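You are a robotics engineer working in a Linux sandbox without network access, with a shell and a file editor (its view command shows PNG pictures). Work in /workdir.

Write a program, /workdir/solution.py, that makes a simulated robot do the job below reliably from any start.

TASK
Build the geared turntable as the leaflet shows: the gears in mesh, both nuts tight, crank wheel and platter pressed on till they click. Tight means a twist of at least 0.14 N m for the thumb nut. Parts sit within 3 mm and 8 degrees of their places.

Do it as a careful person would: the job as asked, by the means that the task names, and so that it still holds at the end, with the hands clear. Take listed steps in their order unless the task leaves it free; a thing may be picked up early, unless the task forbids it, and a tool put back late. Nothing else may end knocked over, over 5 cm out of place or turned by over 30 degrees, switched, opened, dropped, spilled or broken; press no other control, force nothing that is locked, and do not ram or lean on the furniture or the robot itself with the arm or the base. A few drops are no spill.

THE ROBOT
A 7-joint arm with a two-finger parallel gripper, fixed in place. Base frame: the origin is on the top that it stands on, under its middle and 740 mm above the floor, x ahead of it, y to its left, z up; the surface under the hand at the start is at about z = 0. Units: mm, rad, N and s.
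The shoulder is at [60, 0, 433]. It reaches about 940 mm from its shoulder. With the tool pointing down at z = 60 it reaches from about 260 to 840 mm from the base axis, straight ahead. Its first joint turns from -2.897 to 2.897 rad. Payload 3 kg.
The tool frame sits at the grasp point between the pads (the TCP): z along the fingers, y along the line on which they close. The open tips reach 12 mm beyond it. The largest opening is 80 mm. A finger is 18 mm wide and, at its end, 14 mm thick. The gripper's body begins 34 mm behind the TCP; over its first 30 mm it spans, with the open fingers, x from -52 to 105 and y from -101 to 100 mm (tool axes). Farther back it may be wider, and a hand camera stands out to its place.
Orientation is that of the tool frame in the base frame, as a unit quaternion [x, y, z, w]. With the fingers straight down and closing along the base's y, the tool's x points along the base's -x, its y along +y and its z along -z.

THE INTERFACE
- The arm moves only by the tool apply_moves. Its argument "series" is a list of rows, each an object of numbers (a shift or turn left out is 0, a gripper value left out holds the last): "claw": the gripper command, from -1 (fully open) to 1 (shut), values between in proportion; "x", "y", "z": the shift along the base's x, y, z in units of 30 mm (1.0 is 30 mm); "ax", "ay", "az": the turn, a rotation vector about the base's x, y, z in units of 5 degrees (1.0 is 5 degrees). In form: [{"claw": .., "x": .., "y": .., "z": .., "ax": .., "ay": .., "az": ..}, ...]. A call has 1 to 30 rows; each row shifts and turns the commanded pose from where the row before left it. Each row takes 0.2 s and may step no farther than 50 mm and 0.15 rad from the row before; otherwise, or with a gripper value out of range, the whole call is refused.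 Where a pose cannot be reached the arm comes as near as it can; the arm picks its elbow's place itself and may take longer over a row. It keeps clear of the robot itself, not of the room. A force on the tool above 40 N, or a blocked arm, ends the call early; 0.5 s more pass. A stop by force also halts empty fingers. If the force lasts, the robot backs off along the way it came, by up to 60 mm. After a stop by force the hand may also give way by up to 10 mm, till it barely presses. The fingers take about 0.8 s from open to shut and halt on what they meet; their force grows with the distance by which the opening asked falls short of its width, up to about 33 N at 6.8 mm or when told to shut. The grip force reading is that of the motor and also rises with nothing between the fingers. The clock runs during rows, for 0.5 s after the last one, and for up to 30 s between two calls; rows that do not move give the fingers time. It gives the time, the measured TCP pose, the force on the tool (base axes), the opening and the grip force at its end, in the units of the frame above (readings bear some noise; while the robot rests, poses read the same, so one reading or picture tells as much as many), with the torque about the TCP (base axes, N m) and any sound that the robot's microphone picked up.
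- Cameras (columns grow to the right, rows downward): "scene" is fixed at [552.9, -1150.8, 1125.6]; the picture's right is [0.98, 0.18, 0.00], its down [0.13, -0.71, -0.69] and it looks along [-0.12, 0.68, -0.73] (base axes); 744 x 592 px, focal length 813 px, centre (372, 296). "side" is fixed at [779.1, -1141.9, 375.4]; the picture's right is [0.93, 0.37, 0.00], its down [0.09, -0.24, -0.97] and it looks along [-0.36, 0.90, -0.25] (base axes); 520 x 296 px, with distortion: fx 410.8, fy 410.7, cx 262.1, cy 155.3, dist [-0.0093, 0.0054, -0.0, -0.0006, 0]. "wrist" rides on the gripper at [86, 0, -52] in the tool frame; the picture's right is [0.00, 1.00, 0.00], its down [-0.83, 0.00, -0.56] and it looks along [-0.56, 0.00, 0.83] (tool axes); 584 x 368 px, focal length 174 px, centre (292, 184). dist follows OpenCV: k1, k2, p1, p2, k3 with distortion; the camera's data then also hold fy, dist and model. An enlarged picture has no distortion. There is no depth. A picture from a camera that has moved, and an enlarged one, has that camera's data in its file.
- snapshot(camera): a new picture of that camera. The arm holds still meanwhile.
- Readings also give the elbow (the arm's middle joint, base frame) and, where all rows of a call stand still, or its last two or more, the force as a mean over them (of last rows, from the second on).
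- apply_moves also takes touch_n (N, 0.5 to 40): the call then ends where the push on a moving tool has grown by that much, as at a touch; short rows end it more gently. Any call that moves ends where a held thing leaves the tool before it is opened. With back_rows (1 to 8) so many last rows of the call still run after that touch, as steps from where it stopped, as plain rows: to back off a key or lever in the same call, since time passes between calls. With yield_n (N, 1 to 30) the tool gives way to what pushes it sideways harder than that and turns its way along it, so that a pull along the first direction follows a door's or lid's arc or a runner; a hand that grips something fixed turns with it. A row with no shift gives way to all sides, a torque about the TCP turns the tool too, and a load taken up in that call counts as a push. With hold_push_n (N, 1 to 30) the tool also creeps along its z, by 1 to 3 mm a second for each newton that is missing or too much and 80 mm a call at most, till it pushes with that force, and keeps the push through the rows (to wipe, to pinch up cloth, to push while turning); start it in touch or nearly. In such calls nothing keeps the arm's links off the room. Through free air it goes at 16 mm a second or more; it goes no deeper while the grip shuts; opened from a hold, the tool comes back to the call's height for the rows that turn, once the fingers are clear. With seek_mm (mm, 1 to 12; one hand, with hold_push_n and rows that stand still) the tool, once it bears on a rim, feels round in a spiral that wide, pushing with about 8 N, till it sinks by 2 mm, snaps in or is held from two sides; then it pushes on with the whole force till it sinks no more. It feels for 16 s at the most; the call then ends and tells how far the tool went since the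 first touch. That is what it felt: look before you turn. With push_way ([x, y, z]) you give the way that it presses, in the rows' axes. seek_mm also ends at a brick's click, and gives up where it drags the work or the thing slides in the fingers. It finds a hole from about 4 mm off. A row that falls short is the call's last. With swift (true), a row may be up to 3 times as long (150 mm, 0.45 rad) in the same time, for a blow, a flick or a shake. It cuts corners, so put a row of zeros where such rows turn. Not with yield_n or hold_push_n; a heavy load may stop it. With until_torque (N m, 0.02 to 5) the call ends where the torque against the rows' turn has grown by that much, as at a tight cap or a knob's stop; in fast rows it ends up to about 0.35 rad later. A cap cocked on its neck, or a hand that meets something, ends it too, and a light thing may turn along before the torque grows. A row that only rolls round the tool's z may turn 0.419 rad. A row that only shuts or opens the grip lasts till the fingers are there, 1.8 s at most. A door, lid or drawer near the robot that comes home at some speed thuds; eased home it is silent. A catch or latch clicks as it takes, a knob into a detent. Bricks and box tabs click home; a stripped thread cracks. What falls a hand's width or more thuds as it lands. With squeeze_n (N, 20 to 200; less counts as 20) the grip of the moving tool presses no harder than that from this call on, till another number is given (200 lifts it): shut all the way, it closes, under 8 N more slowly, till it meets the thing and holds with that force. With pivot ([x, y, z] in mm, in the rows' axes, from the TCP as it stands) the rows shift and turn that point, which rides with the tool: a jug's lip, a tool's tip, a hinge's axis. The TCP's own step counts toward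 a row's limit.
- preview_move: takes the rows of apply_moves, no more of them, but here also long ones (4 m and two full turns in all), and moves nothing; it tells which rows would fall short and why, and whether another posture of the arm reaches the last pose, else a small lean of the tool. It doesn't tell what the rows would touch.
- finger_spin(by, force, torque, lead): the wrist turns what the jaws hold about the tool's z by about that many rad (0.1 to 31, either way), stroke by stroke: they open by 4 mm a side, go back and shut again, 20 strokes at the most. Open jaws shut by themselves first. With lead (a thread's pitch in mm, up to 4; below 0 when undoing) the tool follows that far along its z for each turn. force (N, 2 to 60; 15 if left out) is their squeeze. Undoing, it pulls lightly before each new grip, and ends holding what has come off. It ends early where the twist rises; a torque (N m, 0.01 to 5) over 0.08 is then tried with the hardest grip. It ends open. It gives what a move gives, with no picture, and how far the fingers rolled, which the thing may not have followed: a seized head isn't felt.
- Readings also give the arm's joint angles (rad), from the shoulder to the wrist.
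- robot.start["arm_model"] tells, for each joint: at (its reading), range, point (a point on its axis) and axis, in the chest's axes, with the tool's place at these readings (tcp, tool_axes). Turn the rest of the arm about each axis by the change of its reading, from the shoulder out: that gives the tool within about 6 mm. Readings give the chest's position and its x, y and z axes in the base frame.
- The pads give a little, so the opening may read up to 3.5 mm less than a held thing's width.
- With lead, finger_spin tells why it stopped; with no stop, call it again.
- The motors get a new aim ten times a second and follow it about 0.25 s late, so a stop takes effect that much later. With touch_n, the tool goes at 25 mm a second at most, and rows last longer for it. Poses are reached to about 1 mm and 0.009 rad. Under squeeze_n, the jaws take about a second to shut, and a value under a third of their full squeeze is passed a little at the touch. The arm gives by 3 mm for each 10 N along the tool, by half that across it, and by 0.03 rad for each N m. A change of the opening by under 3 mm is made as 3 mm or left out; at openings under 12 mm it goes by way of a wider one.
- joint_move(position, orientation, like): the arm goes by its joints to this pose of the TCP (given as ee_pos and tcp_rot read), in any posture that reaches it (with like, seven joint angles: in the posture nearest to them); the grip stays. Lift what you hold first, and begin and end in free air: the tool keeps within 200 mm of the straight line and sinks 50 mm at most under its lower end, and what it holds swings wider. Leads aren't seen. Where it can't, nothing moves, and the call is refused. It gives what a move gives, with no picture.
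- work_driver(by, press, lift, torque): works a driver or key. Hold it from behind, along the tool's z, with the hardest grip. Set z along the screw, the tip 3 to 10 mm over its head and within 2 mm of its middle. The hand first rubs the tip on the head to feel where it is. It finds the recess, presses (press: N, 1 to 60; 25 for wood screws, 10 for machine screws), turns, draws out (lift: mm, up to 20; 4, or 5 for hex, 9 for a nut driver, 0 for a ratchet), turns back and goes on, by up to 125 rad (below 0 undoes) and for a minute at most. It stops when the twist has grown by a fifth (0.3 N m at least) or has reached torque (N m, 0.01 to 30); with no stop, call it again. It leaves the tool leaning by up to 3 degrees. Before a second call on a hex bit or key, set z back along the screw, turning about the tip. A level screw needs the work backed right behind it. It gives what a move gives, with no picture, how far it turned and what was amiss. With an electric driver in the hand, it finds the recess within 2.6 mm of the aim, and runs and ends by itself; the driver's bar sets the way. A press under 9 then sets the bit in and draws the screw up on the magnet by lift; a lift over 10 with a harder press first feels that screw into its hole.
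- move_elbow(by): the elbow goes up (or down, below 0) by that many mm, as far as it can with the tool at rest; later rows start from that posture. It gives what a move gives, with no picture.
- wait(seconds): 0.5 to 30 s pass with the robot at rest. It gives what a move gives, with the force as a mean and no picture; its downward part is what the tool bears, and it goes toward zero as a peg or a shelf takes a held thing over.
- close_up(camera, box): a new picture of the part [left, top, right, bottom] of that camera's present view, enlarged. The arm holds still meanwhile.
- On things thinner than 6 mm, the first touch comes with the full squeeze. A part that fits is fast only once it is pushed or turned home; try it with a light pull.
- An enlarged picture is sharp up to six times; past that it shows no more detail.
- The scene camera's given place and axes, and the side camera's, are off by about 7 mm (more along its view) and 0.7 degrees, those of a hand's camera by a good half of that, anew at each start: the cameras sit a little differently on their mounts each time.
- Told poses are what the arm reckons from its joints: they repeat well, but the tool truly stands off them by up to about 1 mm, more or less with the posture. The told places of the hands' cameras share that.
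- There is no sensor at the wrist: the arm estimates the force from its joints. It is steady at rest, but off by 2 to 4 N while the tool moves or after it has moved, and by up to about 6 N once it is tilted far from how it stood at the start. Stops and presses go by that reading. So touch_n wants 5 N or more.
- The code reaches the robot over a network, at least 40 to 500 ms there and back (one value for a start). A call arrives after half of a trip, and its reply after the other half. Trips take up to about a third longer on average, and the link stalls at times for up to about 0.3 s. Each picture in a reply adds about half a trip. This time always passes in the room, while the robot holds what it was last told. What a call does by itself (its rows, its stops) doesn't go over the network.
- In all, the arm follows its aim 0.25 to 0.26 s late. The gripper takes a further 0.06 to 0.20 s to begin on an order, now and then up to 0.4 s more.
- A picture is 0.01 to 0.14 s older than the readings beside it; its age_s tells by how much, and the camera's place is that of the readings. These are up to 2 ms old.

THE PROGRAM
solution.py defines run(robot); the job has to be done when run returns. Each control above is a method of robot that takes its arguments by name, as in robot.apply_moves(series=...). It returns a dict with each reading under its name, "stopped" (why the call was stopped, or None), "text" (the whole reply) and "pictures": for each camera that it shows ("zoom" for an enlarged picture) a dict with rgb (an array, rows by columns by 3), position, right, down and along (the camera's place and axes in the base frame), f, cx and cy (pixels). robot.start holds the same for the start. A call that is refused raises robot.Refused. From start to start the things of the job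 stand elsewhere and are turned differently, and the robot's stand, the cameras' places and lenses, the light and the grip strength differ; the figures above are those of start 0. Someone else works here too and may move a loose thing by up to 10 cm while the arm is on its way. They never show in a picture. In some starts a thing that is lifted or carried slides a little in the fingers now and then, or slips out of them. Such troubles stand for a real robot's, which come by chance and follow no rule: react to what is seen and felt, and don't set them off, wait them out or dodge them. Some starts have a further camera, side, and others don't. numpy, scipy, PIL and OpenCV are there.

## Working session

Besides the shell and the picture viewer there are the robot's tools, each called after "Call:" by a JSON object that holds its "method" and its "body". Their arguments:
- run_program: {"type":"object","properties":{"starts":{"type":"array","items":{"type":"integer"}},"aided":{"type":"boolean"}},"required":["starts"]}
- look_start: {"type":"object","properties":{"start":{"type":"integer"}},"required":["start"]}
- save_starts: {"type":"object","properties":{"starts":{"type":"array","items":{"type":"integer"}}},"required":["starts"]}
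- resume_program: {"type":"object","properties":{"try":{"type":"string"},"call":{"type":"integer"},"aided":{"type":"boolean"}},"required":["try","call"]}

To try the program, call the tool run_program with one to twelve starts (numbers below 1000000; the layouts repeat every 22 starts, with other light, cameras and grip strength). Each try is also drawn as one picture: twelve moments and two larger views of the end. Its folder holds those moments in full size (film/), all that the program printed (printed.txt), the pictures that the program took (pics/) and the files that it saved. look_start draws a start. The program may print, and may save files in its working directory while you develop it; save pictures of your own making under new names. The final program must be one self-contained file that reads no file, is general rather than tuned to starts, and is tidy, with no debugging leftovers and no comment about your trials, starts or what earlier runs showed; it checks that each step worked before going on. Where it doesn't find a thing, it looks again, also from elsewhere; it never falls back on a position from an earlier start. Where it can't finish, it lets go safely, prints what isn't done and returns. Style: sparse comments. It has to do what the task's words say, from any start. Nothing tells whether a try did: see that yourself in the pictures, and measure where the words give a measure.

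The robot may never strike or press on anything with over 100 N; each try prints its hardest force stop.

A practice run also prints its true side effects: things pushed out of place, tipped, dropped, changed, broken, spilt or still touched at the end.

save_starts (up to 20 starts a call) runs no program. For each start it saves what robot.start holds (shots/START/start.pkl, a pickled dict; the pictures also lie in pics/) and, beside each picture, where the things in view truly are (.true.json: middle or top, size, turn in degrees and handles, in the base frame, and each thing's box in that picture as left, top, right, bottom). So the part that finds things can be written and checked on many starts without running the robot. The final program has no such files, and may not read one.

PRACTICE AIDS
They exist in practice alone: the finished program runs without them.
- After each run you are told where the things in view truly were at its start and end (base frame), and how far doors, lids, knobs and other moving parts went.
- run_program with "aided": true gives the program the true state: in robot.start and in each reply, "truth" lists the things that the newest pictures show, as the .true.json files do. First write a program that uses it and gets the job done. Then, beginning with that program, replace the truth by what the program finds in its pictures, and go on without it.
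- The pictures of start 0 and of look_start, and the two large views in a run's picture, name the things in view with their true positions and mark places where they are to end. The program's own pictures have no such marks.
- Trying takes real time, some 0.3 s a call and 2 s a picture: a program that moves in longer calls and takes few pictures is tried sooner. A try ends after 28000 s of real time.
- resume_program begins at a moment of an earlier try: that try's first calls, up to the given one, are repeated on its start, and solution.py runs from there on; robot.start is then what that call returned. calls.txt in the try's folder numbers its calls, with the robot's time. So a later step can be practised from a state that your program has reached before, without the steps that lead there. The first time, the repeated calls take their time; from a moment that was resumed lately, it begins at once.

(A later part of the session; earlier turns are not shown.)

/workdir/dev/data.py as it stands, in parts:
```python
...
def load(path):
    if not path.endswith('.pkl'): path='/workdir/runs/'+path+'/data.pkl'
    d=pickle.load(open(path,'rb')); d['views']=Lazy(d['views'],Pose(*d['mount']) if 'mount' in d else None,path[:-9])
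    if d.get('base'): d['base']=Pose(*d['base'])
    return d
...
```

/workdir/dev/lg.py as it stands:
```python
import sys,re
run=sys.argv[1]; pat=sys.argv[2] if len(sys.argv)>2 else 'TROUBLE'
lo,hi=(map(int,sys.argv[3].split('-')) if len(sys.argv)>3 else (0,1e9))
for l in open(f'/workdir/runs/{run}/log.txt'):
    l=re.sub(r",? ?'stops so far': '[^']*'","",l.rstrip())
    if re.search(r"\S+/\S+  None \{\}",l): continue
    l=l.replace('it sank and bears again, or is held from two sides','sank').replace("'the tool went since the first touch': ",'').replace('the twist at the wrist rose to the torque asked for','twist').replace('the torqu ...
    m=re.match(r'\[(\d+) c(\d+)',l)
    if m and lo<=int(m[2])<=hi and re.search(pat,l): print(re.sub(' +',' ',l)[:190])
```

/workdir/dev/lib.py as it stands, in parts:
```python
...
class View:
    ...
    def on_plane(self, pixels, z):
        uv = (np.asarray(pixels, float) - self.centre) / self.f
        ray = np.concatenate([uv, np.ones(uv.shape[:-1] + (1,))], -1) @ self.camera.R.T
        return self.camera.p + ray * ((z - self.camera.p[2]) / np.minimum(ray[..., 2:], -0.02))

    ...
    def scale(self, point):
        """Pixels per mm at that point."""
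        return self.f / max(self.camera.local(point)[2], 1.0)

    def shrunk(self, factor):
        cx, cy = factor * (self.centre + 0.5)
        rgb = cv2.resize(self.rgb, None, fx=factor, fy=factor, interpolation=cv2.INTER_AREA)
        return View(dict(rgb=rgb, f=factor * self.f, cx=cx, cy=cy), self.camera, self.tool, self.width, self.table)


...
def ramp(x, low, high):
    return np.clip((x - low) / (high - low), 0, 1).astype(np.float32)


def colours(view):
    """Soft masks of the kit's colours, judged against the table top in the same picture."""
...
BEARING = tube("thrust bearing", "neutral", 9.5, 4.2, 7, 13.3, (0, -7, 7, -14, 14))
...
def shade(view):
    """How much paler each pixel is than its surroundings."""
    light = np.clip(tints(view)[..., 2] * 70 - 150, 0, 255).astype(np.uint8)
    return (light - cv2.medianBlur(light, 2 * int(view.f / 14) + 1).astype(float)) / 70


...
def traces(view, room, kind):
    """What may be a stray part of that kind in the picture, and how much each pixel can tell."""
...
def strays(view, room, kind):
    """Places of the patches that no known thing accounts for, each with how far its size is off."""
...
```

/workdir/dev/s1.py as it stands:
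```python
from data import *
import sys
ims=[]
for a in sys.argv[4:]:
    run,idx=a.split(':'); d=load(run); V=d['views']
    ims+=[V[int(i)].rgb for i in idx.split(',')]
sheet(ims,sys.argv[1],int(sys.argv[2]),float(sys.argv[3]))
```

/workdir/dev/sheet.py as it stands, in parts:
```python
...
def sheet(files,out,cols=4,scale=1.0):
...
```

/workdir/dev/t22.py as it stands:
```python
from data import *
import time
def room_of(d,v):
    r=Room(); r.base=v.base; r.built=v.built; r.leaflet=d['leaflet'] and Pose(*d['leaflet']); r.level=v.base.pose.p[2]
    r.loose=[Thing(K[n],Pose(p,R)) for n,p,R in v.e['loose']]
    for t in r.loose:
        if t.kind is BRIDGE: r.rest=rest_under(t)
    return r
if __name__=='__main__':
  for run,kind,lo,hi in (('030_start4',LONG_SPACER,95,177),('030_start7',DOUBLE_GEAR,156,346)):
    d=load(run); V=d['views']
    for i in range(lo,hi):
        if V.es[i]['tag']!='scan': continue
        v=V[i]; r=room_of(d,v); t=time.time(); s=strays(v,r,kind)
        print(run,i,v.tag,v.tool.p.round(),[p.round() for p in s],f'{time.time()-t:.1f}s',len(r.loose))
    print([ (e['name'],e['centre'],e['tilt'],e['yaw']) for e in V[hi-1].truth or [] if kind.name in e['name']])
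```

Call:
{"method": "run_program", "body": {"starts": [30,40,41,42,43,45,47,48,50,51,53,55], "aided": true}}

```text
start 30: the program ran to its end; ended at 601 s after 474 calls; force stops 0; side effects: none; picture: runs/040_start30/film.png
truly, at the start (base frame, mm): thrust bearing middle [364.0, -41.0, 4.0], turned 14.0 degrees; bridge pillar middle [404.0, 140.0, 18.0], turned -57.0 degrees; thrust bearing middle [325.0, 75.0, 4.0], turned -53.0 degrees; bridge pillar middle [389.0, 319.0, 18.0], turned 27.0 degrees; short spacer middle [574.0, 110.0, 8.0], turned 98.0 degrees; long spacer middle [587.0, 163.0, 13.0], turned -108.0 degrees; drive gear middle [662.0, 567.0, 24.0], turned -130.0 degrees; double gear middle [495.0, 483.0, 9.0], turned -59.0 degrees; double gear middle [703.0, 407.0, 9.0], turned 37.0 degrees; platter gear middle [358.0, 417.0, 15.0], turned -17.0 degrees; gear bridge middle [538.0, 227.0, 15.0], turned -137.0 degrees; thumb nut middle [301.0, 116.0, 6.0], turned -7.0 degrees; thumb nut middle [317.0, 231.0, 6.0], turned -89.0 degrees; crank wheel middle [837.0, 340.0, 20.0], turned -148.0 degrees; platter middle [447.0, 66.0, 10.0], turned 96.0 degrees; turntable base middle [481.0, 297.0, 32.0], turned -135.0 degrees
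truly, at the end (base frame, mm): thrust bearing middle [520.0, 336.0, 13.0], turned 67.0 degrees; bridge pillar middle [404.0, 140.0, 18.0], turned -57.0 degrees; thrust bearing middle [515.0, 279.0, 18.0], turned -4.0 degrees; bridge pillar middle [389.0, 319.0, 18.0], turned 27.0 degrees; short spacer middle [574.0, 110.0, 8.0], turned 98.0 degrees; long spacer middle [587.0, 163.0, 13.0], turned -108.0 degrees; drive gear middle [662.0, 567.0, 24.0], turned -130.0 degrees; double gear middle [495.0, 483.0, 9.0], turned -59.0 degrees; double gear middle [703.0, 407.0, 9.0], turned 37.0 degrees; platter gear middle [358.0, 417.0, 15.0], turned -17.0 degrees; gear bridge middle [538.0, 227.0, 15.0], turned -137.0 degrees; thumb nut middle [301.0, 116.0, 6.0], turned -7.0 degrees; thumb nut middle [317.0, 231.0, 6.0], turned -89.0 degrees; crank wheel middle [837.0, 340.0, 20.0], turned -148.0 degrees; platter middle [447.0, 66.0, 10.0], turned 96.0 degrees; leaflet middle [674.0, 25.0, 133.0], turned -137.0 degrees
FAILED thrust bearing line 1584, in line_up
    thing = self.target = self.find(kind)
                          ~~~~~~~~~^^^^^^
  File "solution.py", line 1563, in find
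    raise Missing(f"no {kind.name} is to be seen")
<run_path>.Missing: no thrust bearing is to be seen

1 built; troubles 13 t 597.5

start 40: the program ran to its end; ended at 1153 s after 1031 calls; force stops 1, the hardest at 40 N; side effects: none; picture: runs/040_start40/film.png
truly, at the start (base frame, mm): thrust bearing middle [737.0, 327.0, 4.0], turned -141.0 degrees; bridge pillar middle [662.0, 153.0, 18.0], turned 29.0 degrees; thrust bearing middle [479.0, 145.0, 4.0], turned -17.0 degrees; bridge pillar middle [804.0, 213.0, 18.0], turned 118.0 degrees; short spacer middle [725.0, 110.0, 8.0], turned -11.0 degrees; long spacer middle [828.0, 83.0, 13.0], turned 137.0 degrees; drive gear middle [611.0, 69.0, 24.0], turned 93.0 degrees; double gear middle [313.0, 169.0, 9.0], turned 124.0 degrees; double gear middle [442.0, 66.0, 9.0], turned 29.0 degrees; platter gear middle [134.0, 384.0, 15.0], turned 64.0 degrees; gear bridge middle [430.0, 332.0, 15.0], turned 1.0 degrees; thumb nut middle [552.0, 54.0, 6.0], turned -34.0 degrees; thumb nut middle [659.0, 88.0, 6.0], turned 126.0 degrees; crank wheel middle [278.0, 311.0, 20.0], turned -104.0 degrees; platter middle [661.0, 270.0, 10.0], turned 11.0 degrees; turntable base middle [500.0, 230.0, 32.0], turned 0.0 degrees
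truly, at the end (base frame, mm): thrust bearing middle [482.0, 228.0, 14.0], turned -143.0 degrees; bridge pillar middle [408.0, 228.0, 27.0], turned 52.0 degrees; thrust bearing middle [446.0, 228.0, 13.0], turned 24.0 degrees; bridge pillar middle [593.0, 230.0, 27.0], turned 125.0 degrees; short spacer middle [519.0, 229.0, 18.0], turned 4.0 degrees; long spacer middle [555.0, 229.0, 22.0], turned 155.0 degrees; drive gear middle [445.0, 228.0, 40.0], turned 115.0 degrees; double gear middle [518.0, 229.0, 34.0], turned 122.0 degrees; double gear middle [482.0, 228.0, 26.0], turned 54.0 degrees; platter gear middle [555.0, 229.0, 49.0], turned 9.0 degrees; gear bridge middle [500.0, 229.0, 48.0], turned 0.0 degrees; thumb nut middle [407.0, 228.0, 62.0], turned -10.0 degrees; thumb nut middle [593.0, 229.0, 62.0], turned 138.0 degrees; crank wheel middle [445.0, 228.0, 74.0], turned 176.0 degrees; platter middle [555.0, 229.0, 63.0], turned 67.0 degrees; turntable base middle [500.0, 229.0, 32.0], turned 1.0 degrees
15 built; troubles 0 t 1152.5 shor:77 long:86 doub:94 cran:126 plat:224

start 41: the program ran to its end; ended at 631 s after 446 calls; force stops 0; side effects: none; picture: runs/040_start41/film.png
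truly, at the start (base frame, mm): thrust bearing middle [665.0, 350.0, 4.0], turned -137.0 degrees; bridge pillar middle [734.0, -23.0, 18.0], turned -106.0 degrees; thrust bearing middle [756.0, 218.0, 4.0], turned 138.0 degrees; bridge pillar middle [556.0, 132.0, 18.0], turned 180.0 degrees; short spacer middle [750.0, 293.0, 8.0], turned -135.0 degrees; long spacer middle [719.0, 154.0, 13.0], turned -15.0 degrees; drive gear middle [604.0, 79.0, 24.0], turned -130.0 degrees; double gear middle [250.0, 213.0, 9.0], turned -58.0 degrees; double gear middle [292.0, 107.0, 9.0], turned -72.0 degrees; platter gear middle [307.0, 327.0, 15.0], turned -168.0 degrees; gear bridge middle [511.0, 351.0, 15.0], turned 20.0 degrees; thumb nut middle [747.0, 100.0, 6.0], turned -32.0 degrees; thumb nut middle [714.0, 408.0, 6.0], turned 39.0 degrees; crank wheel middle [413.0, 138.0, 20.0], turned 111.0 degrees; platter middle [860.0, 225.0, 10.0], turned 34.0 degrees; turntable base middle [550.0, 230.0, 32.0], turned 0.0 degrees
truly, at the end (base frame, mm): thrust bearing middle [562.0, 285.0, 9.0], turned -125.0 degrees; bridge pillar middle [734.0, -23.0, 18.0], turned -106.0 degrees; thrust bearing middle [495.0, 230.0, 15.0], turned 156.0 degrees; bridge pillar middle [556.0, 132.0, 18.0], turned 180.0 degrees; short spacer middle [750.0, 293.0, 8.0], turned -135.0 degrees; long spacer middle [719.0, 154.0, 13.0], turned -15.0 degrees; drive gear middle [604.0, 79.0, 24.0], turned -130.0 degrees; double gear middle [250.0, 213.0, 9.0], turned -58.0 degrees; double gear middle [292.0, 107.0, 9.0], turned -72.0 degrees; platter gear middle [307.0, 327.0, 15.0], turned -168.0 degrees; gear bridge middle [511.0, 351.0, 15.0], turned 20.0 degrees; thumb nut middle [747.0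, 100.0, 6.0], turned -32.0 degrees; thumb nut middle [714.0, 408.0, 6.0], turned 39.0 degrees; crank wheel middle [413.0, 138.0, 20.0], turned 111.0 degrees; platter middle [860.0, 225.0, 10.0], turned 34.0 degrees; turntable base middle [550.0, 230.0, 32.0], turned 0.0 degrees
FAILED thrust bearing line 1584, in line_up
    thing = self.target = self.find(kind)
                          ~~~~~~~~~^^^^^^
  File "solution.py", line 1563, in find
    raise Missing(f"no {kind.name} is to be seen")
<run_path>.Missing: no thrust bearing is to be seen

1 built; troubles 5 t 627.8 thru:209

start 42: the program ran to its end; ended at 1390 s after 1045 calls; force stops 1, the hardest at 40 N; side effects: none; picture: runs/040_start42/film.png
truly, at the start (base frame, mm): thrust bearing middle [462.0, 16.0, 4.0], turned -113.0 degrees; bridge pillar middle [690.0, 115.0, 18.0], turned -100.0 degrees; thrust bearing middle [667.0, 276.0, 4.0], turned -173.0 degrees; bridge pillar middle [543.0, 150.0, 18.0], turned -149.0 degrees; short spacer middle [498.0, 118.0, 8.0], turned 122.0 degrees; long spacer middle [413.0, 51.0, 13.0], turned 12.0 degrees; drive gear middle [609.0, 142.0, 24.0], turned 174.0 degrees; double gear middle [263.0, 259.0, 9.0], turned 130.0 degrees; double gear middle [223.0, 119.0, 9.0], turned -156.0 degrees; platter gear middle [106.0, 321.0, 15.0], turned 48.0 degrees; gear bridge middle [491.0, 362.0, 15.0], turned 1.0 degrees; thumb nut middle [826.0, 222.0, 6.0], turned -158.0 degrees; thumb nut middle [800.0, 113.0, 6.0], turned 2.0 degrees; crank wheel middle [383.0, 122.0, 20.0], turned 45.0 degrees; platter middle [720.0, 24.0, 10.0], turned 2.0 degrees; turntable base middle [450.0, 230.0, 32.0], turned 0.0 degrees
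truly, at the end (base frame, mm): thrust bearing middle [394.0, 228.0, 13.0], turned -79.0 degrees; bridge pillar middle [542.0, 230.0, 27.0], turned -85.0 degrees; thrust bearing middle [431.0, 229.0, 14.0], turned -156.0 degrees; bridge pillar middle [357.0, 228.0, 27.0], turned -49.0 degrees; short spacer middle [467.0, 229.0, 18.0], turned 138.0 degrees; long spacer middle [504.0, 230.0, 22.0], turned -2.0 degrees; drive gear middle [394.0, 228.0, 40.0], turned -162.0 degrees; double gear middle [431.0, 228.0, 26.0], turned 120.0 degrees; double gear middle [467.0, 229.0, 34.0], turned 180.0 degrees; platter gear middle [504.0, 230.0, 49.0], turned -4.0 degrees; gear bridge middle [449.0, 229.0, 48.0], turned 0.0 degrees; thumb nut middle [541.0, 230.0, 62.0], turned -144.0 degrees; thumb nut middle [356.0, 228.0, 62.0], turned 32.0 degrees; crank wheel middle [394.0, 228.0, 74.0], turned 81.0 degrees; platter middle [504.0, 230.0, 63.0], turned -8.0 degrees; turntable base middle [449.0, 229.0, 32.0], turned 1.0 degrees
15 built; troubles 0 t 1389.7 long:164 doub:108 pill:174 brid:91 thum:130

start 43: the program ran to its end; ended at 1237 s after 1097 calls; force stops 0; side effects: none; picture: runs/040_start43/film.png
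truly, at the start (base frame, mm): thrust bearing middle [625.0, 392.0, 4.0], turned 178.0 degrees; bridge pillar middle [707.0, 78.0, 18.0], turned -72.0 degrees; thrust bearing middle [430.0, 77.0, 4.0], turned 27.0 degrees; bridge pillar middle [753.0, 86.0, 18.0], turned 132.0 degrees; short spacer middle [534.0, 131.0, 8.0], turned -165.0 degrees; long spacer middle [664.0, 224.0, 13.0], turned -127.0 degrees; drive gear middle [274.0, 260.0, 24.0], turned 109.0 degrees; double gear middle [352.0, 74.0, 9.0], turned -14.0 degrees; double gear middle [515.0, 35.0, 9.0], turned -159.0 degrees; platter gear middle [272.0, 328.0, 15.0], turned -179.0 degrees; gear bridge middle [459.0, 322.0, 15.0], turned 0.0 degrees; thumb nut middle [604.0, 225.0, 6.0], turned 67.0 degrees; thumb nut middle [796.0, 123.0, 6.0], turned -103.0 degrees; crank wheel middle [176.0, 168.0, 20.0], turned -39.0 degrees; platter middle [759.0, 300.0, 10.0], turned -124.0 degrees; turntable base middle [450.0, 230.0, 32.0], turned 0.0 degrees
truly, at the end (base frame, mm): thrust bearing middle [431.0, 229.0, 14.0], turned -158.0 degrees; bridge pillar middle [356.0, 229.0, 27.0], turned 52.0 degrees; thrust bearing middle [395.0, 230.0, 13.0], turned 54.0 degrees; bridge pillar middle [542.0, 229.0, 27.0], turned 157.0 degrees; short spacer middle [468.0, 229.0, 18.0], turned -135.0 degrees; long spacer middle [504.0, 229.0, 22.0], turned -113.0 degrees; drive gear middle [394.0, 229.0, 40.0], turned 96.0 degrees; double gear middle [468.0, 229.0, 34.0], turned -9.0 degrees; double gear middle [431.0, 229.0, 26.0], turned -134.0 degrees; platter gear middle [504.0, 229.0, 49.0], turned 149.0 degrees; gear bridge middle [450.0, 229.0, 48.0], turned 0.0 degrees; thumb nut middle [357.0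, 229.0, 62.0], turned 136.0 degrees; thumb nut middle [543.0, 229.0, 62.0], turned -87.0 degrees; crank wheel middle [394.0, 229.0, 74.0], turned -85.0 degrees; platter middle [504.0, 229.0, 63.0], turned 28.0 degrees; turntable base middle [450.0, 229.0, 32.0], turned 0.0 degrees
15 built; troubles 1 t 1237.4 thru:96 pill:204 pill:78 thum:185 plat:97

start 45: the program ran to its end; ended at 1533 s after 1729 calls; force stops 1, the hardest at 45 N; side effects: none; picture: runs/040_start45/film.png
truly, at the start (base frame, mm): thrust bearing middle [560.0, -518.0, 4.0], turned -53.0 degrees; bridge pillar middle [654.0, -109.0, 18.0], turned -90.0 degrees; thrust bearing middle [822.0, -196.0, 4.0], turned -132.0 degrees; bridge pillar middle [784.0, -286.0, 18.0], turned -55.0 degrees; short spacer middle [444.0, -277.0, 8.0], turned -171.0 degrees; long spacer middle [547.0, 6.0, 13.0], turned 116.0 degrees; drive gear middle [335.0, -166.0, 24.0], turned -89.0 degrees; double gear middle [505.0, 45.0, 9.0], turned 34.0 degrees; double gear middle [490.0, -336.0, 9.0], turned -15.0 degrees; platter gear middle [242.0, 109.0, 15.0], turned -62.0 degrees; gear bridge middle [567.0, -114.0, 15.0], turned -49.0 degrees; thumb nut middle [728.0, -266.0, 6.0], turned 8.0 degrees; thumb nut middle [733.0, -149.0, 6.0], turned -179.0 degrees; crank wheel middle [314.0, -313.0, 20.0], turned -136.0 degrees; platter middle [755.0, -451.0, 10.0], turned -33.0 degrees; turntable base middle [516.0, -191.0, 32.0], turned -45.0 degrees
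truly, at the end (base frame, mm): thrust bearing middle [476.0, -154.0, 14.0], turned -22.0 degrees; bridge pillar middle [448.0, -128.0, 27.0], turned -22.0 degrees; thrust bearing middle [502.0, -180.0, 13.0], turned 159.0 degrees; bridge pillar middle [784.0, -286.0, 18.0], turned -55.0 degrees; short spacer middle [528.0, -205.0, 18.0], turned -142.0 degrees; long spacer middle [555.0, -231.0, 22.0], turned 178.0 degrees; drive gear middle [476.0, -154.0, 41.0], turned -91.0 degrees; double gear middle [528.0, -205.0, 34.0], turned 4.0 degrees; double gear middle [502.0, -180.0, 25.0], turned 2.0 degrees; platter gear middle [555.0, -230.0, 49.0], turned -132.0 degrees; gear bridge middle [562.0, -118.0, 15.0], turned -50.0 degrees; thumb nut middle [728.0, -266.0, 6.0], turned 8.0 degrees; thumb nut middle [733.0, -149.0, 6.0], turned -179.0 degrees; crank wheel middle [314.0, -313.0, 20.0], turned -136.0 degrees; platter middle [755.0, -451.0, 10.0], turned -33.0 degrees; turntable base middle [515.0, -192.0, 32.0], turned -44.0 degrees
FAILED pillar ps(room, thing, self.arm.aim), kind)
  File "solution.py", line 2072, in g
    r=f(self,*a,**k)
  File "solution.py", line 1578, in first_in_reach
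    raise Trouble(f"the {kind.name} can't be reached")
<run_path>.Trouble: the pillar can't be reached

9 built; troubles 22 t 1526.7 long:558 driv:84

start 47: the program ran to its end; ended at 1356 s after 1181 calls; force stops 0; side effects: none; picture: runs/040_start47/film.png
truly, at the start (base frame, mm): thrust bearing middle [467.0, -394.0, 4.0], turned 87.0 degrees; bridge pillar middle [718.0, -199.0, 18.0], turned -133.0 degrees; thrust bearing middle [515.0, -353.0, 4.0], turned -66.0 degrees; bridge pillar middle [426.0, -218.0, 18.0], turned 104.0 degrees; short spacer middle [782.0, -292.0, 8.0], turned -63.0 degrees; long spacer middle [735.0, -403.0, 13.0], turned 34.0 degrees; drive gear middle [259.0, -65.0, 24.0], turned -56.0 degrees; double gear middle [473.0, -23.0, 9.0], turned 55.0 degrees; double gear middle [253.0, 33.0, 9.0], turned 153.0 degrees; platter gear middle [368.0, -9.0, 15.0], turned 68.0 degrees; gear bridge middle [616.0, -118.0, 15.0], turned -39.0 degrees; thumb nut middle [398.0, -259.0, 6.0], turned 3.0 degrees; thumb nut middle [518.0, -414.0, 6.0], turned 27.0 degrees; crank wheel middle [340.0, -150.0, 20.0], turned -160.0 degrees; platter middle [808.0, -368.0, 10.0], turned -129.0 degrees; turntable base middle [516.0, -191.0, 32.0], turned -45.0 degrees
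truly, at the end (base frame, mm): thrust bearing middle [476.0, -154.0, 13.0], turned 112.0 degrees; bridge pillar middle [582.0, -257.0, 27.0], turned -170.0 degrees; thrust bearing middle [502.0, -179.0, 14.0], turned -65.0 degrees; bridge pillar middle [448.0, -127.0, 27.0], turned -21.0 degrees; short spacer middle [528.0, -205.0, 18.0], turned -65.0 degrees; long spacer middle [554.0, -230.0, 22.0], turned 40.0 degrees; drive gear middle [475.0, -154.0, 40.0], turned -58.0 degrees; double gear middle [501.0, -179.0, 26.0], turned 73.0 degrees; double gear middle [528.0, -205.0, 34.0], turned 107.0 degrees; platter gear middle [554.0, -230.0, 49.0], turned 39.0 degrees; gear bridge middle [515.0, -192.0, 48.0], turned -44.0 degrees; thumb nut middle [448.0, -127.0, 62.0], turned 27.0 degrees; thumb nut middle [581.0, -257.0, 62.0], turned 39.0 degrees; crank wheel middle [475.0, -154.0, 74.0], turned -179.0 degrees; platter middle [554.0, -230.0, 63.0], turned -142.0 degrees; turntable base middle [515.0, -192.0, 32.0], turned -44.0 degrees
15 built; troubles 0 t 1356.4 thru:106 driv:174 plat:76 pill:147 brid:184

start 48: the program ran to its end; ended at 1483 s after 1069 calls; force stops 0; side effects: none; picture: runs/040_start48/film.png
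truly, at the start (base frame, mm): thrust bearing middle [731.0, -339.0, 4.0], turned -1.0 degrees; bridge pillar middle [573.0, -148.0, 18.0], turned -139.0 degrees; thrust bearing middle [631.0, -371.0, 4.0], turned 168.0 degrees; bridge pillar middle [507.0, -411.0, 18.0], turned -15.0 degrees; short spacer middle [476.0, -281.0, 8.0], turned 75.0 degrees; long spacer middle [462.0, -472.0, 13.0], turned -113.0 degrees; drive gear middle [405.0, -118.0, 24.0], turned 97.0 degrees; double gear middle [302.0, -243.0, 9.0], turned 115.0 degrees; double gear middle [472.0, -76.0, 9.0], turned 134.0 degrees; platter gear middle [444.0, 21.0, 15.0], turned -74.0 degrees; gear bridge middle [599.0, -93.0, 15.0], turned -41.0 degrees; thumb nut middle [662.0, -412.0, 6.0], turned -105.0 degrees; thumb nut middle [699.0, -286.0, 6.0], turned -105.0 degrees; crank wheel middle [256.0, 20.0, 20.0], turned 20.0 degrees; platter middle [543.0, -561.0, 10.0], turned 128.0 degrees; parts rest middle [599.0, -93.0, 6.0], turned -41.0 degrees
truly, at the end (base frame, mm): thrust bearing middle [538.0, -213.0, 14.0], turned -2.0 degrees; bridge pillar middle [484.0, -161.0, 27.0], turned -154.0 degrees; thrust bearing middle [512.0, -187.0, 13.0], turned 175.0 degrees; bridge pillar middle [616.0, -292.0, 27.0], turned -1.0 degrees; short spacer middle [564.0, -239.0, 18.0], turned 120.0 degrees; long spacer middle [589.0, -265.0, 22.0], turned -93.0 degrees; drive gear middle [512.0, -187.0, 40.0], turned 99.0 degrees; double gear middle [564.0, -239.0, 34.0], turned 136.0 degrees; double gear middle [537.0, -213.0, 26.0], turned 131.0 degrees; platter gear middle [589.0, -265.0, 49.0], turned -111.0 degrees; gear bridge middle [551.0, -226.0, 48.0], turned -45.0 degrees; thumb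 nut middle [616.0, -292.0, 62.0], turned -94.0 degrees; thumb nut middle [485.0, -160.0, 62.0], turned -105.0 degrees; crank wheel middle [512.0, -187.0, 74.0], turned 40.0 degrees; platter middle [589.0, -264.0, 63.0], turned 129.0 degrees; turntable base middle [550.0, -226.0, 32.0], turned -45.0 degrees
15 built; troubles 2 t 1482.4 doub:110 pill:96 brid:181 thum:93 cran:300

start 50: the program ran to its end; ended at 1576 s after 1117 calls; force stops 0; side effects: none; picture: runs/040_start50/film.png
truly, at the start (base frame, mm): thrust bearing middle [617.0, 3.0, 4.0], turned 117.0 degrees; bridge pillar middle [558.0, 6.0, 18.0], turned -156.0 degrees; thrust bearing middle [643.0, 138.0, 4.0], turned -21.0 degrees; bridge pillar middle [813.0, 349.0, 18.0], turned -176.0 degrees; short spacer middle [646.0, 69.0, 8.0], turned 88.0 degrees; long spacer middle [516.0, 165.0, 13.0], turned 168.0 degrees; drive gear middle [254.0, 102.0, 24.0], turned 152.0 degrees; double gear middle [326.0, 96.0, 9.0], turned -9.0 degrees; double gear middle [329.0, 201.0, 9.0], turned 72.0 degrees; platter gear middle [352.0, 284.0, 15.0], turned -70.0 degrees; gear bridge middle [518.0, 347.0, 15.0], turned -14.0 degrees; thumb nut middle [677.0, 338.0, 6.0], turned -4.0 degrees; thumb nut middle [802.0, 120.0, 6.0], turned 144.0 degrees; crank wheel middle [227.0, 355.0, 20.0], turned 47.0 degrees; platter middle [750.0, 312.0, 10.0], turned -26.0 degrees; leaflet middle [456.0, 556.0, 133.0], turned 8.0 degrees
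truly, at the end (base frame, mm): thrust bearing middle [495.0, 227.0, 13.0], turned 157.0 degrees; bridge pillar middle [457.0, 227.0, 27.0], turned -125.0 degrees; thrust bearing middle [531.0, 228.0, 14.0], turned 24.0 degrees; bridge pillar middle [643.0, 229.0, 27.0], turned 171.0 degrees; short spacer middle [568.0, 229.0, 18.0], turned 107.0 degrees; long spacer middle [605.0, 229.0, 22.0], turned -114.0 degrees; drive gear middle [494.0, 227.0, 40.0], turned -108.0 degrees; double gear middle [568.0, 229.0, 34.0], turned 8.0 degrees; double gear middle [531.0, 227.0, 26.0], turned 45.0 degrees; platter gear middle [604.0, 229.0, 49.0], turned -99.0 degrees; gear bridge middle [550.0, 228.0, 48.0], turned -179.0 degrees; thumb nut middle [457.0, 226.0, 62.0], turned -12.0 degrees; thumb nut middle [643.0, 230.0, 62.0], turned 159.0 degrees; crank wheel middle [494.0, 227.0, 74.0], turned 11.0 degrees; platter middle [604.0, 229.0, 63.0], turned -40.0 degrees; turntable base middle [550.0, 228.0, 32.0], turned 1.0 degrees
15 built; troubles 1 t 1576.2 shor:105 driv:220 doub:107 brid:215 plat:119

start 51: the program ran to its end; ended at 1589 s after 1005 calls; force stops 0; side effects: none; picture: runs/040_start51/film.png
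truly, at the start (base frame, mm): thrust bearing middle [163.0, 358.0, 4.0], turned -133.0 degrees; bridge pillar middle [106.0, 500.0, 18.0], turned 66.0 degrees; thrust bearing middle [351.0, 229.0, 4.0], turned 79.0 degrees; bridge pillar middle [261.0, 475.0, 18.0], turned -6.0 degrees; short spacer middle [330.0, 648.0, 8.0], turned 11.0 degrees; long spacer middle [108.0, 359.0, 13.0], turned -79.0 degrees; drive gear middle [583.0, 453.0, 24.0], turned 109.0 degrees; double gear middle [542.0, 520.0, 9.0], turned 133.0 degrees; double gear middle [620.0, 567.0, 9.0], turned -79.0 degrees; platter gear middle [429.0, 625.0, 15.0], turned -25.0 degrees; gear bridge middle [455.0, 369.0, 15.0], turned -153.0 degrees; thumb nut middle [21.0, 262.0, 6.0], turned 114.0 degrees; thumb nut middle [216.0, 493.0, 6.0], turned -80.0 degrees; crank wheel middle [334.0, 727.0, 20.0], turned 131.0 degrees; platter middle [279.0, 124.0, 10.0], turned 90.0 degrees; turntable base middle [340.0, 438.0, 32.0], turned -135.0 degrees
truly, at the end (base frame, mm): thrust bearing middle [353.0, 450.0, 14.0], turned -114.0 degrees; bridge pillar middle [273.0, 371.0, 27.0], turned 3.0 degrees; thrust bearing middle [379.0, 476.0, 13.0], turned 110.0 degrees; bridge pillar middle [406.0, 502.0, 27.0], turned -60.0 degrees; short spacer middle [326.0, 424.0, 18.0], turned 5.0 degrees; long spacer middle [301.0, 399.0, 22.0], turned -101.0 degrees; drive gear middle [378.0, 475.0, 40.0], turned 161.0 degrees; double gear middle [353.0, 450.0, 26.0], turned 159.0 degrees; double gear middle [326.0, 424.0, 34.0], turned -77.0 degrees; platter gear middle [301.0, 399.0, 49.0], turned -33.0 degrees; gear bridge middle [339.0, 437.0, 48.0], turned -136.0 degrees; thumb nut middle [273.0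, 372.0, 62.0], turned -115.0 degrees; thumb nut middle [406.0, 502.0, 62.0], turned -102.0 degrees; crank wheel middle [378.0, 475.0, 74.0], turned 103.0 degrees; platter middle [301.0, 399.0, 63.0], turned 90.0 degrees; turntable base middle [340.0, 437.0, 32.0], turned -135.0 degrees
15 built; troubles 1 t 1589.0 thru:155 plat:110 pill:115 brid:108 plat:115

start 53: the program ran to its end; ended at 1437 s after 1256 calls; force stops 0; side effects: none; picture: runs/040_start53/film.png
truly, at the start (base frame, mm): thrust bearing middle [284.0, 242.0, 4.0], turned 8.0 degrees; bridge pillar middle [198.0, 178.0, 18.0], turned -99.0 degrees; thrust bearing middle [402.0, 139.0, 4.0], turned -89.0 degrees; bridge pillar middle [639.0, 249.0, 18.0], turned -175.0 degrees; short spacer middle [260.0, 75.0, 8.0], turned -173.0 degrees; long spacer middle [251.0, 113.0, 13.0], turned 26.0 degrees; drive gear middle [673.0, 94.0, 24.0], turned 121.0 degrees; double gear middle [746.0, 166.0, 9.0], turned 10.0 degrees; double gear middle [611.0, 385.0, 9.0], turned 159.0 degrees; platter gear middle [804.0, 290.0, 15.0], turned 159.0 degrees; gear bridge middle [498.0, 56.0, 15.0], turned 179.0 degrees; thumb nut middle [333.0, 185.0, 6.0], turned 11.0 degrees; thumb nut middle [244.0, 389.0, 6.0], turned 54.0 degrees; crank wheel middle [856.0, 10.0, 20.0], turned 97.0 degrees; platter middle [403.0, 337.0, 10.0], turned -12.0 degrees; turntable base middle [550.0, 170.0, 32.0], turned 180.0 degrees
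truly, at the end (base frame, mm): thrust bearing middle [568.0, 169.0, 13.0], turned -23.0 degrees; bridge pillar middle [456.0, 169.0, 27.0], turned -68.0 degrees; thrust bearing middle [604.0, 169.0, 13.0], turned -88.0 degrees; bridge pillar middle [642.0, 169.0, 27.0], turned 175.0 degrees; short spacer middle [531.0, 169.0, 18.0], turned -144.0 degrees; long spacer middle [494.0, 169.0, 22.0], turned -12.0 degrees; drive gear middle [604.0, 169.0, 40.0], turned 128.0 degrees; double gear middle [531.0, 169.0, 34.0], turned -11.0 degrees; double gear middle [567.0, 169.0, 25.0], turned 139.0 degrees; platter gear middle [495.0, 170.0, 49.0], turned 135.0 degrees; gear bridge middle [549.0, 170.0, 48.0], turned 180.0 degrees; thumb nut middle [456.0, 169.0, 62.0], turned 2.0 degrees; thumb nut middle [642.0, 169.0, 62.0], turned 10.0 degrees; crank wheel middle [604.0, 169.0, 74.0], turned 69.0 degrees; platter middle [495.0, 170.0, 63.0], turned -51.0 degrees; turntable base middle [549.0, 169.0, 32.0], turned 180.0 degrees
15 built; troubles 0 t 1436.7 driv:138 pill:199 pill:188 thum:76 plat:90

start 55: the program ran to its end; ended at 1494 s after 1289 calls; force stops 0; side effects: none; picture: runs/040_start55/film.png
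truly, at the start (base frame, mm): thrust bearing middle [653.0, 410.0, 4.0], turned -18.0 degrees; bridge pillar middle [618.0, 308.0, 18.0], turned -13.0 degrees; thrust bearing middle [442.0, 158.0, 4.0], turned 22.0 degrees; bridge pillar middle [741.0, 301.0, 18.0], turned 71.0 degrees; short spacer middle [392.0, 155.0, 8.0], turned -103.0 degrees; long spacer middle [690.0, 162.0, 13.0], turned -15.0 degrees; drive gear middle [251.0, 169.0, 24.0], turned 111.0 degrees; double gear middle [356.0, 12.0, 9.0], turned 179.0 degrees; double gear middle [244.0, 76.0, 9.0], turned 158.0 degrees; platter gear middle [225.0, 447.0, 15.0], turned 34.0 degrees; gear bridge middle [422.0, 373.0, 15.0], turned -22.0 degrees; thumb nut middle [616.0, 209.0, 6.0], turned -86.0 degrees; thumb nut middle [618.0, 252.0, 6.0], turned -105.0 degrees; crank wheel middle [402.0, 88.0, 20.0], turned 151.0 degrees; platter middle [749.0, 231.0, 10.0], turned 108.0 degrees; turntable base middle [450.0, 230.0, 32.0], turned 0.0 degrees
truly, at the end (base frame, mm): thrust bearing middle [431.0, 230.0, 14.0], turned -81.0 degrees; bridge pillar middle [542.0, 230.0, 27.0], turned -44.0 degrees; thrust bearing middle [395.0, 230.0, 13.0], turned 89.0 degrees; bridge pillar middle [356.0, 230.0, 27.0], turned 50.0 degrees; short spacer middle [468.0, 230.0, 18.0], turned -155.0 degrees; long spacer middle [504.0, 230.0, 22.0], turned -1.0 degrees; drive gear middle [395.0, 230.0, 40.0], turned 74.0 degrees; double gear middle [431.0, 230.0, 26.0], turned -164.0 degrees; double gear middle [468.0, 230.0, 34.0], turned -160.0 degrees; platter gear middle [504.0, 230.0, 49.0], turned -15.0 degrees; gear bridge middle [450.0, 230.0, 48.0], turned 0.0 degrees; thumb nut middle [543.0, 230.0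, 62.0], turned 178.0 degrees; thumb nut middle [357.0, 229.0, 62.0], turned -81.0 degrees; crank wheel middle [395.0, 230.0, 74.0], turned 134.0 degrees; platter middle [504.0, 230.0, 63.0], turned 101.0 degrees; turntable base middle [450.0, 230.0, 32.0], turned 0.0 degrees
15 built; troubles 0 t 1494.4 doub:116 plat:135 pill:109 brid:137 thum:79
```

```bash
cd /workdir; python3 dev/lg.py 040_start30 'DROPPED|EXAM|PUSH|grasp|ASIDE|TRUE|LINEUP|TROUBLE|INSP|SURVEY' | cut -c1-165 | head -36; echo; python3 dev/lg.py 040_start41 'DROPPED|EXAM|PUSH|grasp|ASIDE|TRUE|LINEUP|TROUBLE|INSP' | cut -c1-165 | head -36
```

```text
[68 c75 v46] SURVEY leaflet [611. 87. 0.] n=15 plapl:0.90 pilpi:0.83 thunu:0.86 plage:0.79 drige:0.66 pilpi:0.79 douge:0.64 lonsp:0.78 bribr:0.78 douge:0.70 crawh:0.
[82 c85 v49] LINEUP thrust bearing [364.7 -41.5 -0.4] t[0. 0.] y0.0 m0.78 lean0 plainTrue Terr[ 0.7 -0.5 -0.9] y14 t0
[146 c130 v56] INSPECT thrust bearing [-0. 0.33 2.12] y-135.0 m0.75 Terr[ 0. -0.6 0.2] y68 t0
[174 c151 v58] INSPECT thrust bearing [-0.05 0.28 0.4 ] y-135.0 m0.82 Terr[-0.1 -0.7 0.5] y67 t0
[182 c161 v61] LINEUP thrust bearing [325. 75.1 -0.4] t[0. 0.] y0.0 m0.82 lean0 plainTrue Terr[ 0. 0.1 -0.9] y-53 t0
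[205 c177 v64] TROUBLE the arm was stopped (stopped in row 12: the held thing left the tool; the commanded pose is now the measured one) @move<travel<thread_on<build
[216 c192 v71] TRUE [([520.0, 336.0, 13.0], 0), ([515.0, 279.0, 18.0], 90)] count0 []
[233 c203 v76] EXAMINE thrust bearing at [545. 287. 10.] -> None
[253 c212 v79] EXAMINE thrust bearing at [471. 214. 10.] -> None
[274 c221 v82] EXAMINE thrust bearing at [519. 382. 10.] -> None
[295 c230 v85] EXAMINE thrust bearing at [397. 261. 10.] -> None
[305 c234 v87] INSPECT thrust bearing None
[338 c269 v110] EXAMINE thrust bearing at [318. 230. 18.] -> None
[378 c301 v130] EXAMINE thrust bearing at [492. 242. 10.] -> None
[400 c310 v133] EXAMINE thrust bearing at [529. 278. 10.] -> None
[422 c319 v136] EXAMINE thrust bearing at [451. 202. 10.] -> None
[433 c329 v144] TROUBLE there is no clear way @travel<examine<fallen_in_view<rescue<find<line_up<pick<fetch<build
[433 c329 v144] TROUBLE there is no clear way @travel<examine<fallen_in_view<rescue<find<line_up<pick<fetch<build
[442 c332 v145] TROUBLE there is no clear way @travel<examine<fallen_in_view<rescue<find<line_up<pick<fetch<build
[442 c332 v145] TROUBLE there is no clear way @travel<examine<fallen_in_view<rescue<find<line_up<pick<fetch<build
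[442 c332 v145] EXAMINE thrust bearing at [616. 101. 10.] -> None
[446 c335 v146] TROUBLE there is no clear way @travel<examine<fallen_in_view<rescue<find<line_up<pick<fetch<build
[450 c338 v147] TROUBLE there is no clear way @travel<examine<fallen_in_view<rescue<find<line_up<pick<fetch<build
[450 c338 v147] TROUBLE there is no clear way @travel<examine<fallen_in_view<rescue<find<line_up<pick<fetch<build
[450 c338 v147] EXAMINE thrust bearing at [491. -17. 10.] -> None
[467 c350 v155] TROUBLE there is no clear way @travel<examine<fallen_in_view<rescue<find<line_up<pick<fetch<build
[471 c353 v156] TROUBLE there is no clear way @travel<examine<fallen_in_view<rescue<find<line_up<pick<fetch<build
[471 c353 v156] TROUBLE there is no clear way @travel<examine<fallen_in_view<rescue<find<line_up<pick<fetch<build
[471 c353 v156] EXAMINE thrust bearing at [601. 89. 10.] -> None
[479 c362 v163] TROUBLE no thrust bearing is to be seen @find<line_up<pick<fetch<build
[485 c370 v169] TRUE [([520.0, 336.0, 13.0], 0), ([515.0, 279.0, 18.0], 90)] count0 []
[494 c376 v173] INSPECT thrust bearing None
[533 c418 v201] EXAMINE thrust bearing at [509. 255. 10.] -> None
[554 c427 v204] EXAMINE thrust bearing at [387. 227. 10.] -> None
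[598 c474 v240] TROUBLE no thrust bearing is to be seen @find<line_up<pick<fetch<build

[97 c83 v47] LINEUP thrust bearing [664.7 349.2 0.7] t[0. 0.] y0.0 m0.72 lean0 plainTrue Terr[-0.3 -0.8 0.2] y-137 t0
[118 c94 v50] DROPPED thrust bearing carry at [514. 243. 90.] base[-36. 13.]
[118 c94 v50] TROUBLE injected @apply_moves<call<follow<line<move<travel<thread_on<build
[130 c106 v54] TRUE [([562.0, 285.0, 9.0], 90), ([756.0, 218.0, 4.0], 0)] count1 [0.74]
[150 c117 v59] EXAMINE thrust bearing at [464. 196. 10.] -> None
[172 c126 v62] EXAMINE thrust bearing at [561. 283. 10.] -> None
[195 c135 v65] EXAMINE thrust bearing at [636. 196. 10.] -> None
[217 c144 v68] EXAMINE thrust bearing at [300. 113. 24.] -> None
[227 c148 v70] INSPECT thrust bearing None
[233 c155 v72] LINEUP thrust bearing [756.7 218. 0.7] t[0. 0.] y0.0 m0.76 lean0 plainTrue Terr[ 0.7 -0. 0.2] y138 t0
[295 c194 v79] INSPECT thrust bearing [0.26 0.26 1.9 ] y-0.1 m0.67 Terr[ 0.2 -0.1 1.1] y156 t2
[321 c213 v88] EXAMINE thrust bearing at [465. 196. 10.] -> None
[344 c222 v91] EXAMINE thrust bearing at [636. 195. 10.] -> None
[366 c231 v94] EXAMINE thrust bearing at [562. 282. 10.] -> None
[414 c262 v113] EXAMINE thrust bearing at [411. 150. 46.] -> None
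[462 c294 v133] EXAMINE thrust bearing at [419. 163. 10.] -> None
[475 c305 v134] TROUBLE there is no clear way @travel<examine<fallen_in_view<rescue<find<line_up<pick<fetch<build
[475 c313 v134] TROUBLE there is no clear way @travel<examine<fallen_in_view<rescue<find<line_up<pick<fetch<build
[475 c321 v134] TROUBLE there is no clear way @travel<examine<fallen_in_view<rescue<find<line_up<pick<fetch<build
[488 c324 v135] EXAMINE thrust bearing at [834. 239. 10.] -> None
[525 c348 v151] EXAMINE thrust bearing at [406. 163. 10.] -> None
[535 c356 v157] TROUBLE no thrust bearing is to be seen @find<line_up<pick<fetch<build
[542 c363 v162] TRUE [([562.0, 285.0, 9.0], 90), ([495.0, 230.0, 15.0], 2)] count0 []
[628 c446 v225] TROUBLE no thrust bearing is to be seen @find<line_up<pick<fetch<build
```

```bash
cd /workdir/dev; python3 s1.py /tmp/a.png 3 0.9 040_start41:59,60,61 040_start30:130,131,132 040_start30:71,72,69; cat cases.py cs.py t32.py | cut -c1-200
```

```text
from t22 import *
import re,os
def cases(runs):
    out=[]
    for run in runs:
        last=None
        for l in open(f'/workdir/runs/{run}/log.txt'):
            m=re.match(r'\[\d+ c\d+ v(\d+)\] EXAMINE (.*?) at \[(.*?)\] -> (.*)',l)
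            if m: out.append((run,int(m[1]),m[2],np.array(m[3].split(),float),m[4]))
    return out
if __name__=='__main__':
    runs=sorted(os.path.basename(r) for r in glob.glob('/workdir/runs/03[56]*'))
    T=[]
    for run in runs:
        cs=cases([run])
        if not cs: continue
        d=load(run); V=d['views']; seen=[]
        for _,v,name,p,txt in cs:
            idx=[i for i in range(v-3,v) if V.es[i]['tag']=='examine']
            tr=[e for i in idx for e in (V.es[i]['truth'] or []) if name in e['name'] and norm((np.array(e['centre'])-p)[:2])<(40 if name!='bridge' else 90)]
            key=(name,tuple((p/15).round()))
            if key in seen or len(idx)<2: continue
            seen.append(key)
            T.append(dict(run=run,name=name,place=p,es=[V.es[i] for i in idx],mount=V.mount and (V.mount.p,V.mount.R),leaflet=d['leaflet'],truth=tr[0] if tr else None,txt=txt))
    pickle.dump(T,open('/workdir/dev/cases.pkl','wb'))
    print(len(T),sum(t['truth'] is not None for t in T))
    for k,t in enumerate(T):
        if t['truth']: print(k,t['run'],t['name'],t['truth']['centre'],t['truth']['tilt'],re.search(r'm-?\d\.\d+',t['txt'])[0] if 'None' not in t['txt'] else '',end=' | ')
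    print(); print(T[0]['truth'])
from t22 import *
import re
def case(t):
    V=Lazy(t['es'],t['mount'] and Pose(*t['mount'])); views=[V[i] for i in range(len(V))]
    kind=K[t['name']]; r=room_of(t,views[0]); r.rest=REST[t['run']]+(REST2[t['run']] if kind is BRIDGE else []); return views,r,kind
T=pickle.load(open('/workdir/dev/cases.pkl','rb'))

import os,lib
if not os.path.exists('/workdir/dev/rests.pkl'): pickle.dump({},open('/workdir/dev/rests.pkl','wb'))
_R=pickle.load(open('/workdir/dev/rests.pkl','rb'))
for run in {t['run'] for t in T}-set(_R):
    _R[run]=next((p,R) for e in load(run)['views'].es for n,p,R in e['loose'] if n=='bridge'); pickle.dump(_R,open('/workdir/dev/rests.pkl','wb'))
REST={k:rest_under(Thing(BRIDGE,Pose(*v))) for k,v in _R.items()}
lib.GOOD_OUTLINE=lib.GOOD_OVERLAP=-9

_R=pickle.load(open('/workdir/dev/rests2.pkl','rb')) if os.path.exists('/workdir/dev/rests2.pkl') else {}
for run in {t['run'] for t in T if t['name']=='bridge'}-set(_R):
    _R[run]=next((lambda P:(P.p,P.R))(Pose(*e['tool'])@Pose(*e['held'][1:])) for e in load(run)['views'].es if e.get('held') and e['held'][0]=='bridge'); pickle.dump(_R,open('/workdir/dev/rests2.pkl',
REST2={k:rest_under(Thing(BRIDGE,Pose(*v))) for k,v in _R.items()}
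from cs import *
import sys
sel=eval(sys.argv[1])
for k in sel:
    t=T[k]; views,room,kind=case(t); t0=time.time()
    r=match_fallen(views,room,kind,t['place']); tr=t['truth']
    print(k,t['run'][4:],kind.name,f'm{r.merit:.2f} tilt{r.pose.tilt/DEG:.0f}',r.middle.round(),(f"err{(r.middle-tr['centre']).round(1)} T{tr['tilt']}" if tr else 'NEG'),'was',re.search(r'm-?\d\.\d+',
```

View /tmp/a.png

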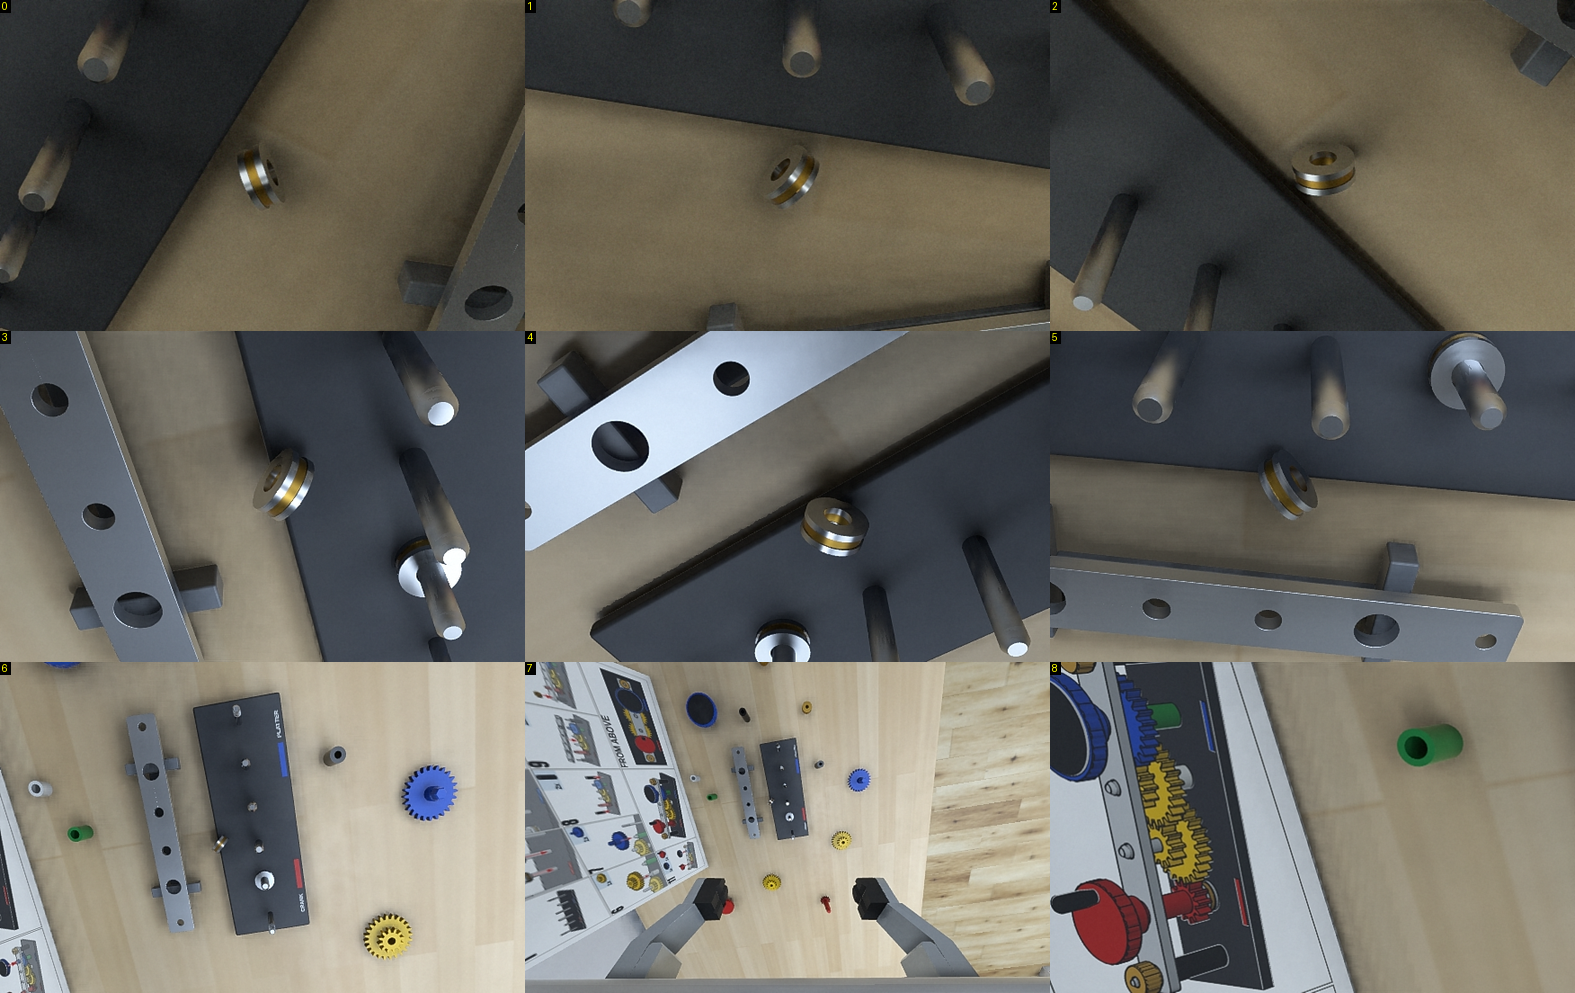

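```bash
cd /workdir/dev; cat > t43.py <<'E'
from t22 import *
ims=[]
def g(m): return cv2.cvtColor((np.clip(m,0,1)*255).astype(np.uint8),cv2.COLOR_GRAY2RGB)
for run,i in (('040_start30',71),('040_start41',54),('040_start30',131),('040_start41',60)):
    d=load(run); v=d['views'][i]; r=room_of(d,v)
    if v.tag=='examine': v=v.shrunk(2.5/v.scale(v.on_plane(v.centre,10)))
    m,w=traces(v,r,BEARING); print(v.tag,v.scale(r.base.pose.p),[(round(a,2),p.round()) for a,p in strays(v,r,BEARING)] if v.tag!='examine' else '')
    ims+=[cv2.resize(x,(584,368)) for x in (v.rgb,g(m),np.dstack([g(colours(v)['gold'])[...,0],g(ramp(-shade(v),.1,.4))[...,0],g(ramp(shade(v),.1,.4))[...,0]]))]
sheet(ims,'/tmp/a.png',3,0.9)
E
python3 t43.py
```

```text
fallen_in_view 1.1053279068706316 [(np.float32(0.07), array([471., 214.,  10.])), (np.float32(0.05), array([545., 287.,  10.]))]
fallen_in_view 1.1088347112645713 [(np.float32(1.18), array([561., 283.,  10.]))]Traceback (most recent call last):
  File "/workdir/dev/t43.py", line 7, in <module>
    m,w=traces(v,r,BEARING); print(v.tag,v.scale(r.base.pose.p),[(round(a,2),p.round()) for a,p in strays(v,r,BEARING)] if v.tag!='examine' else '')
                                   ^^^^^
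AttributeError: 'View' object has no attribute 'tag'
```

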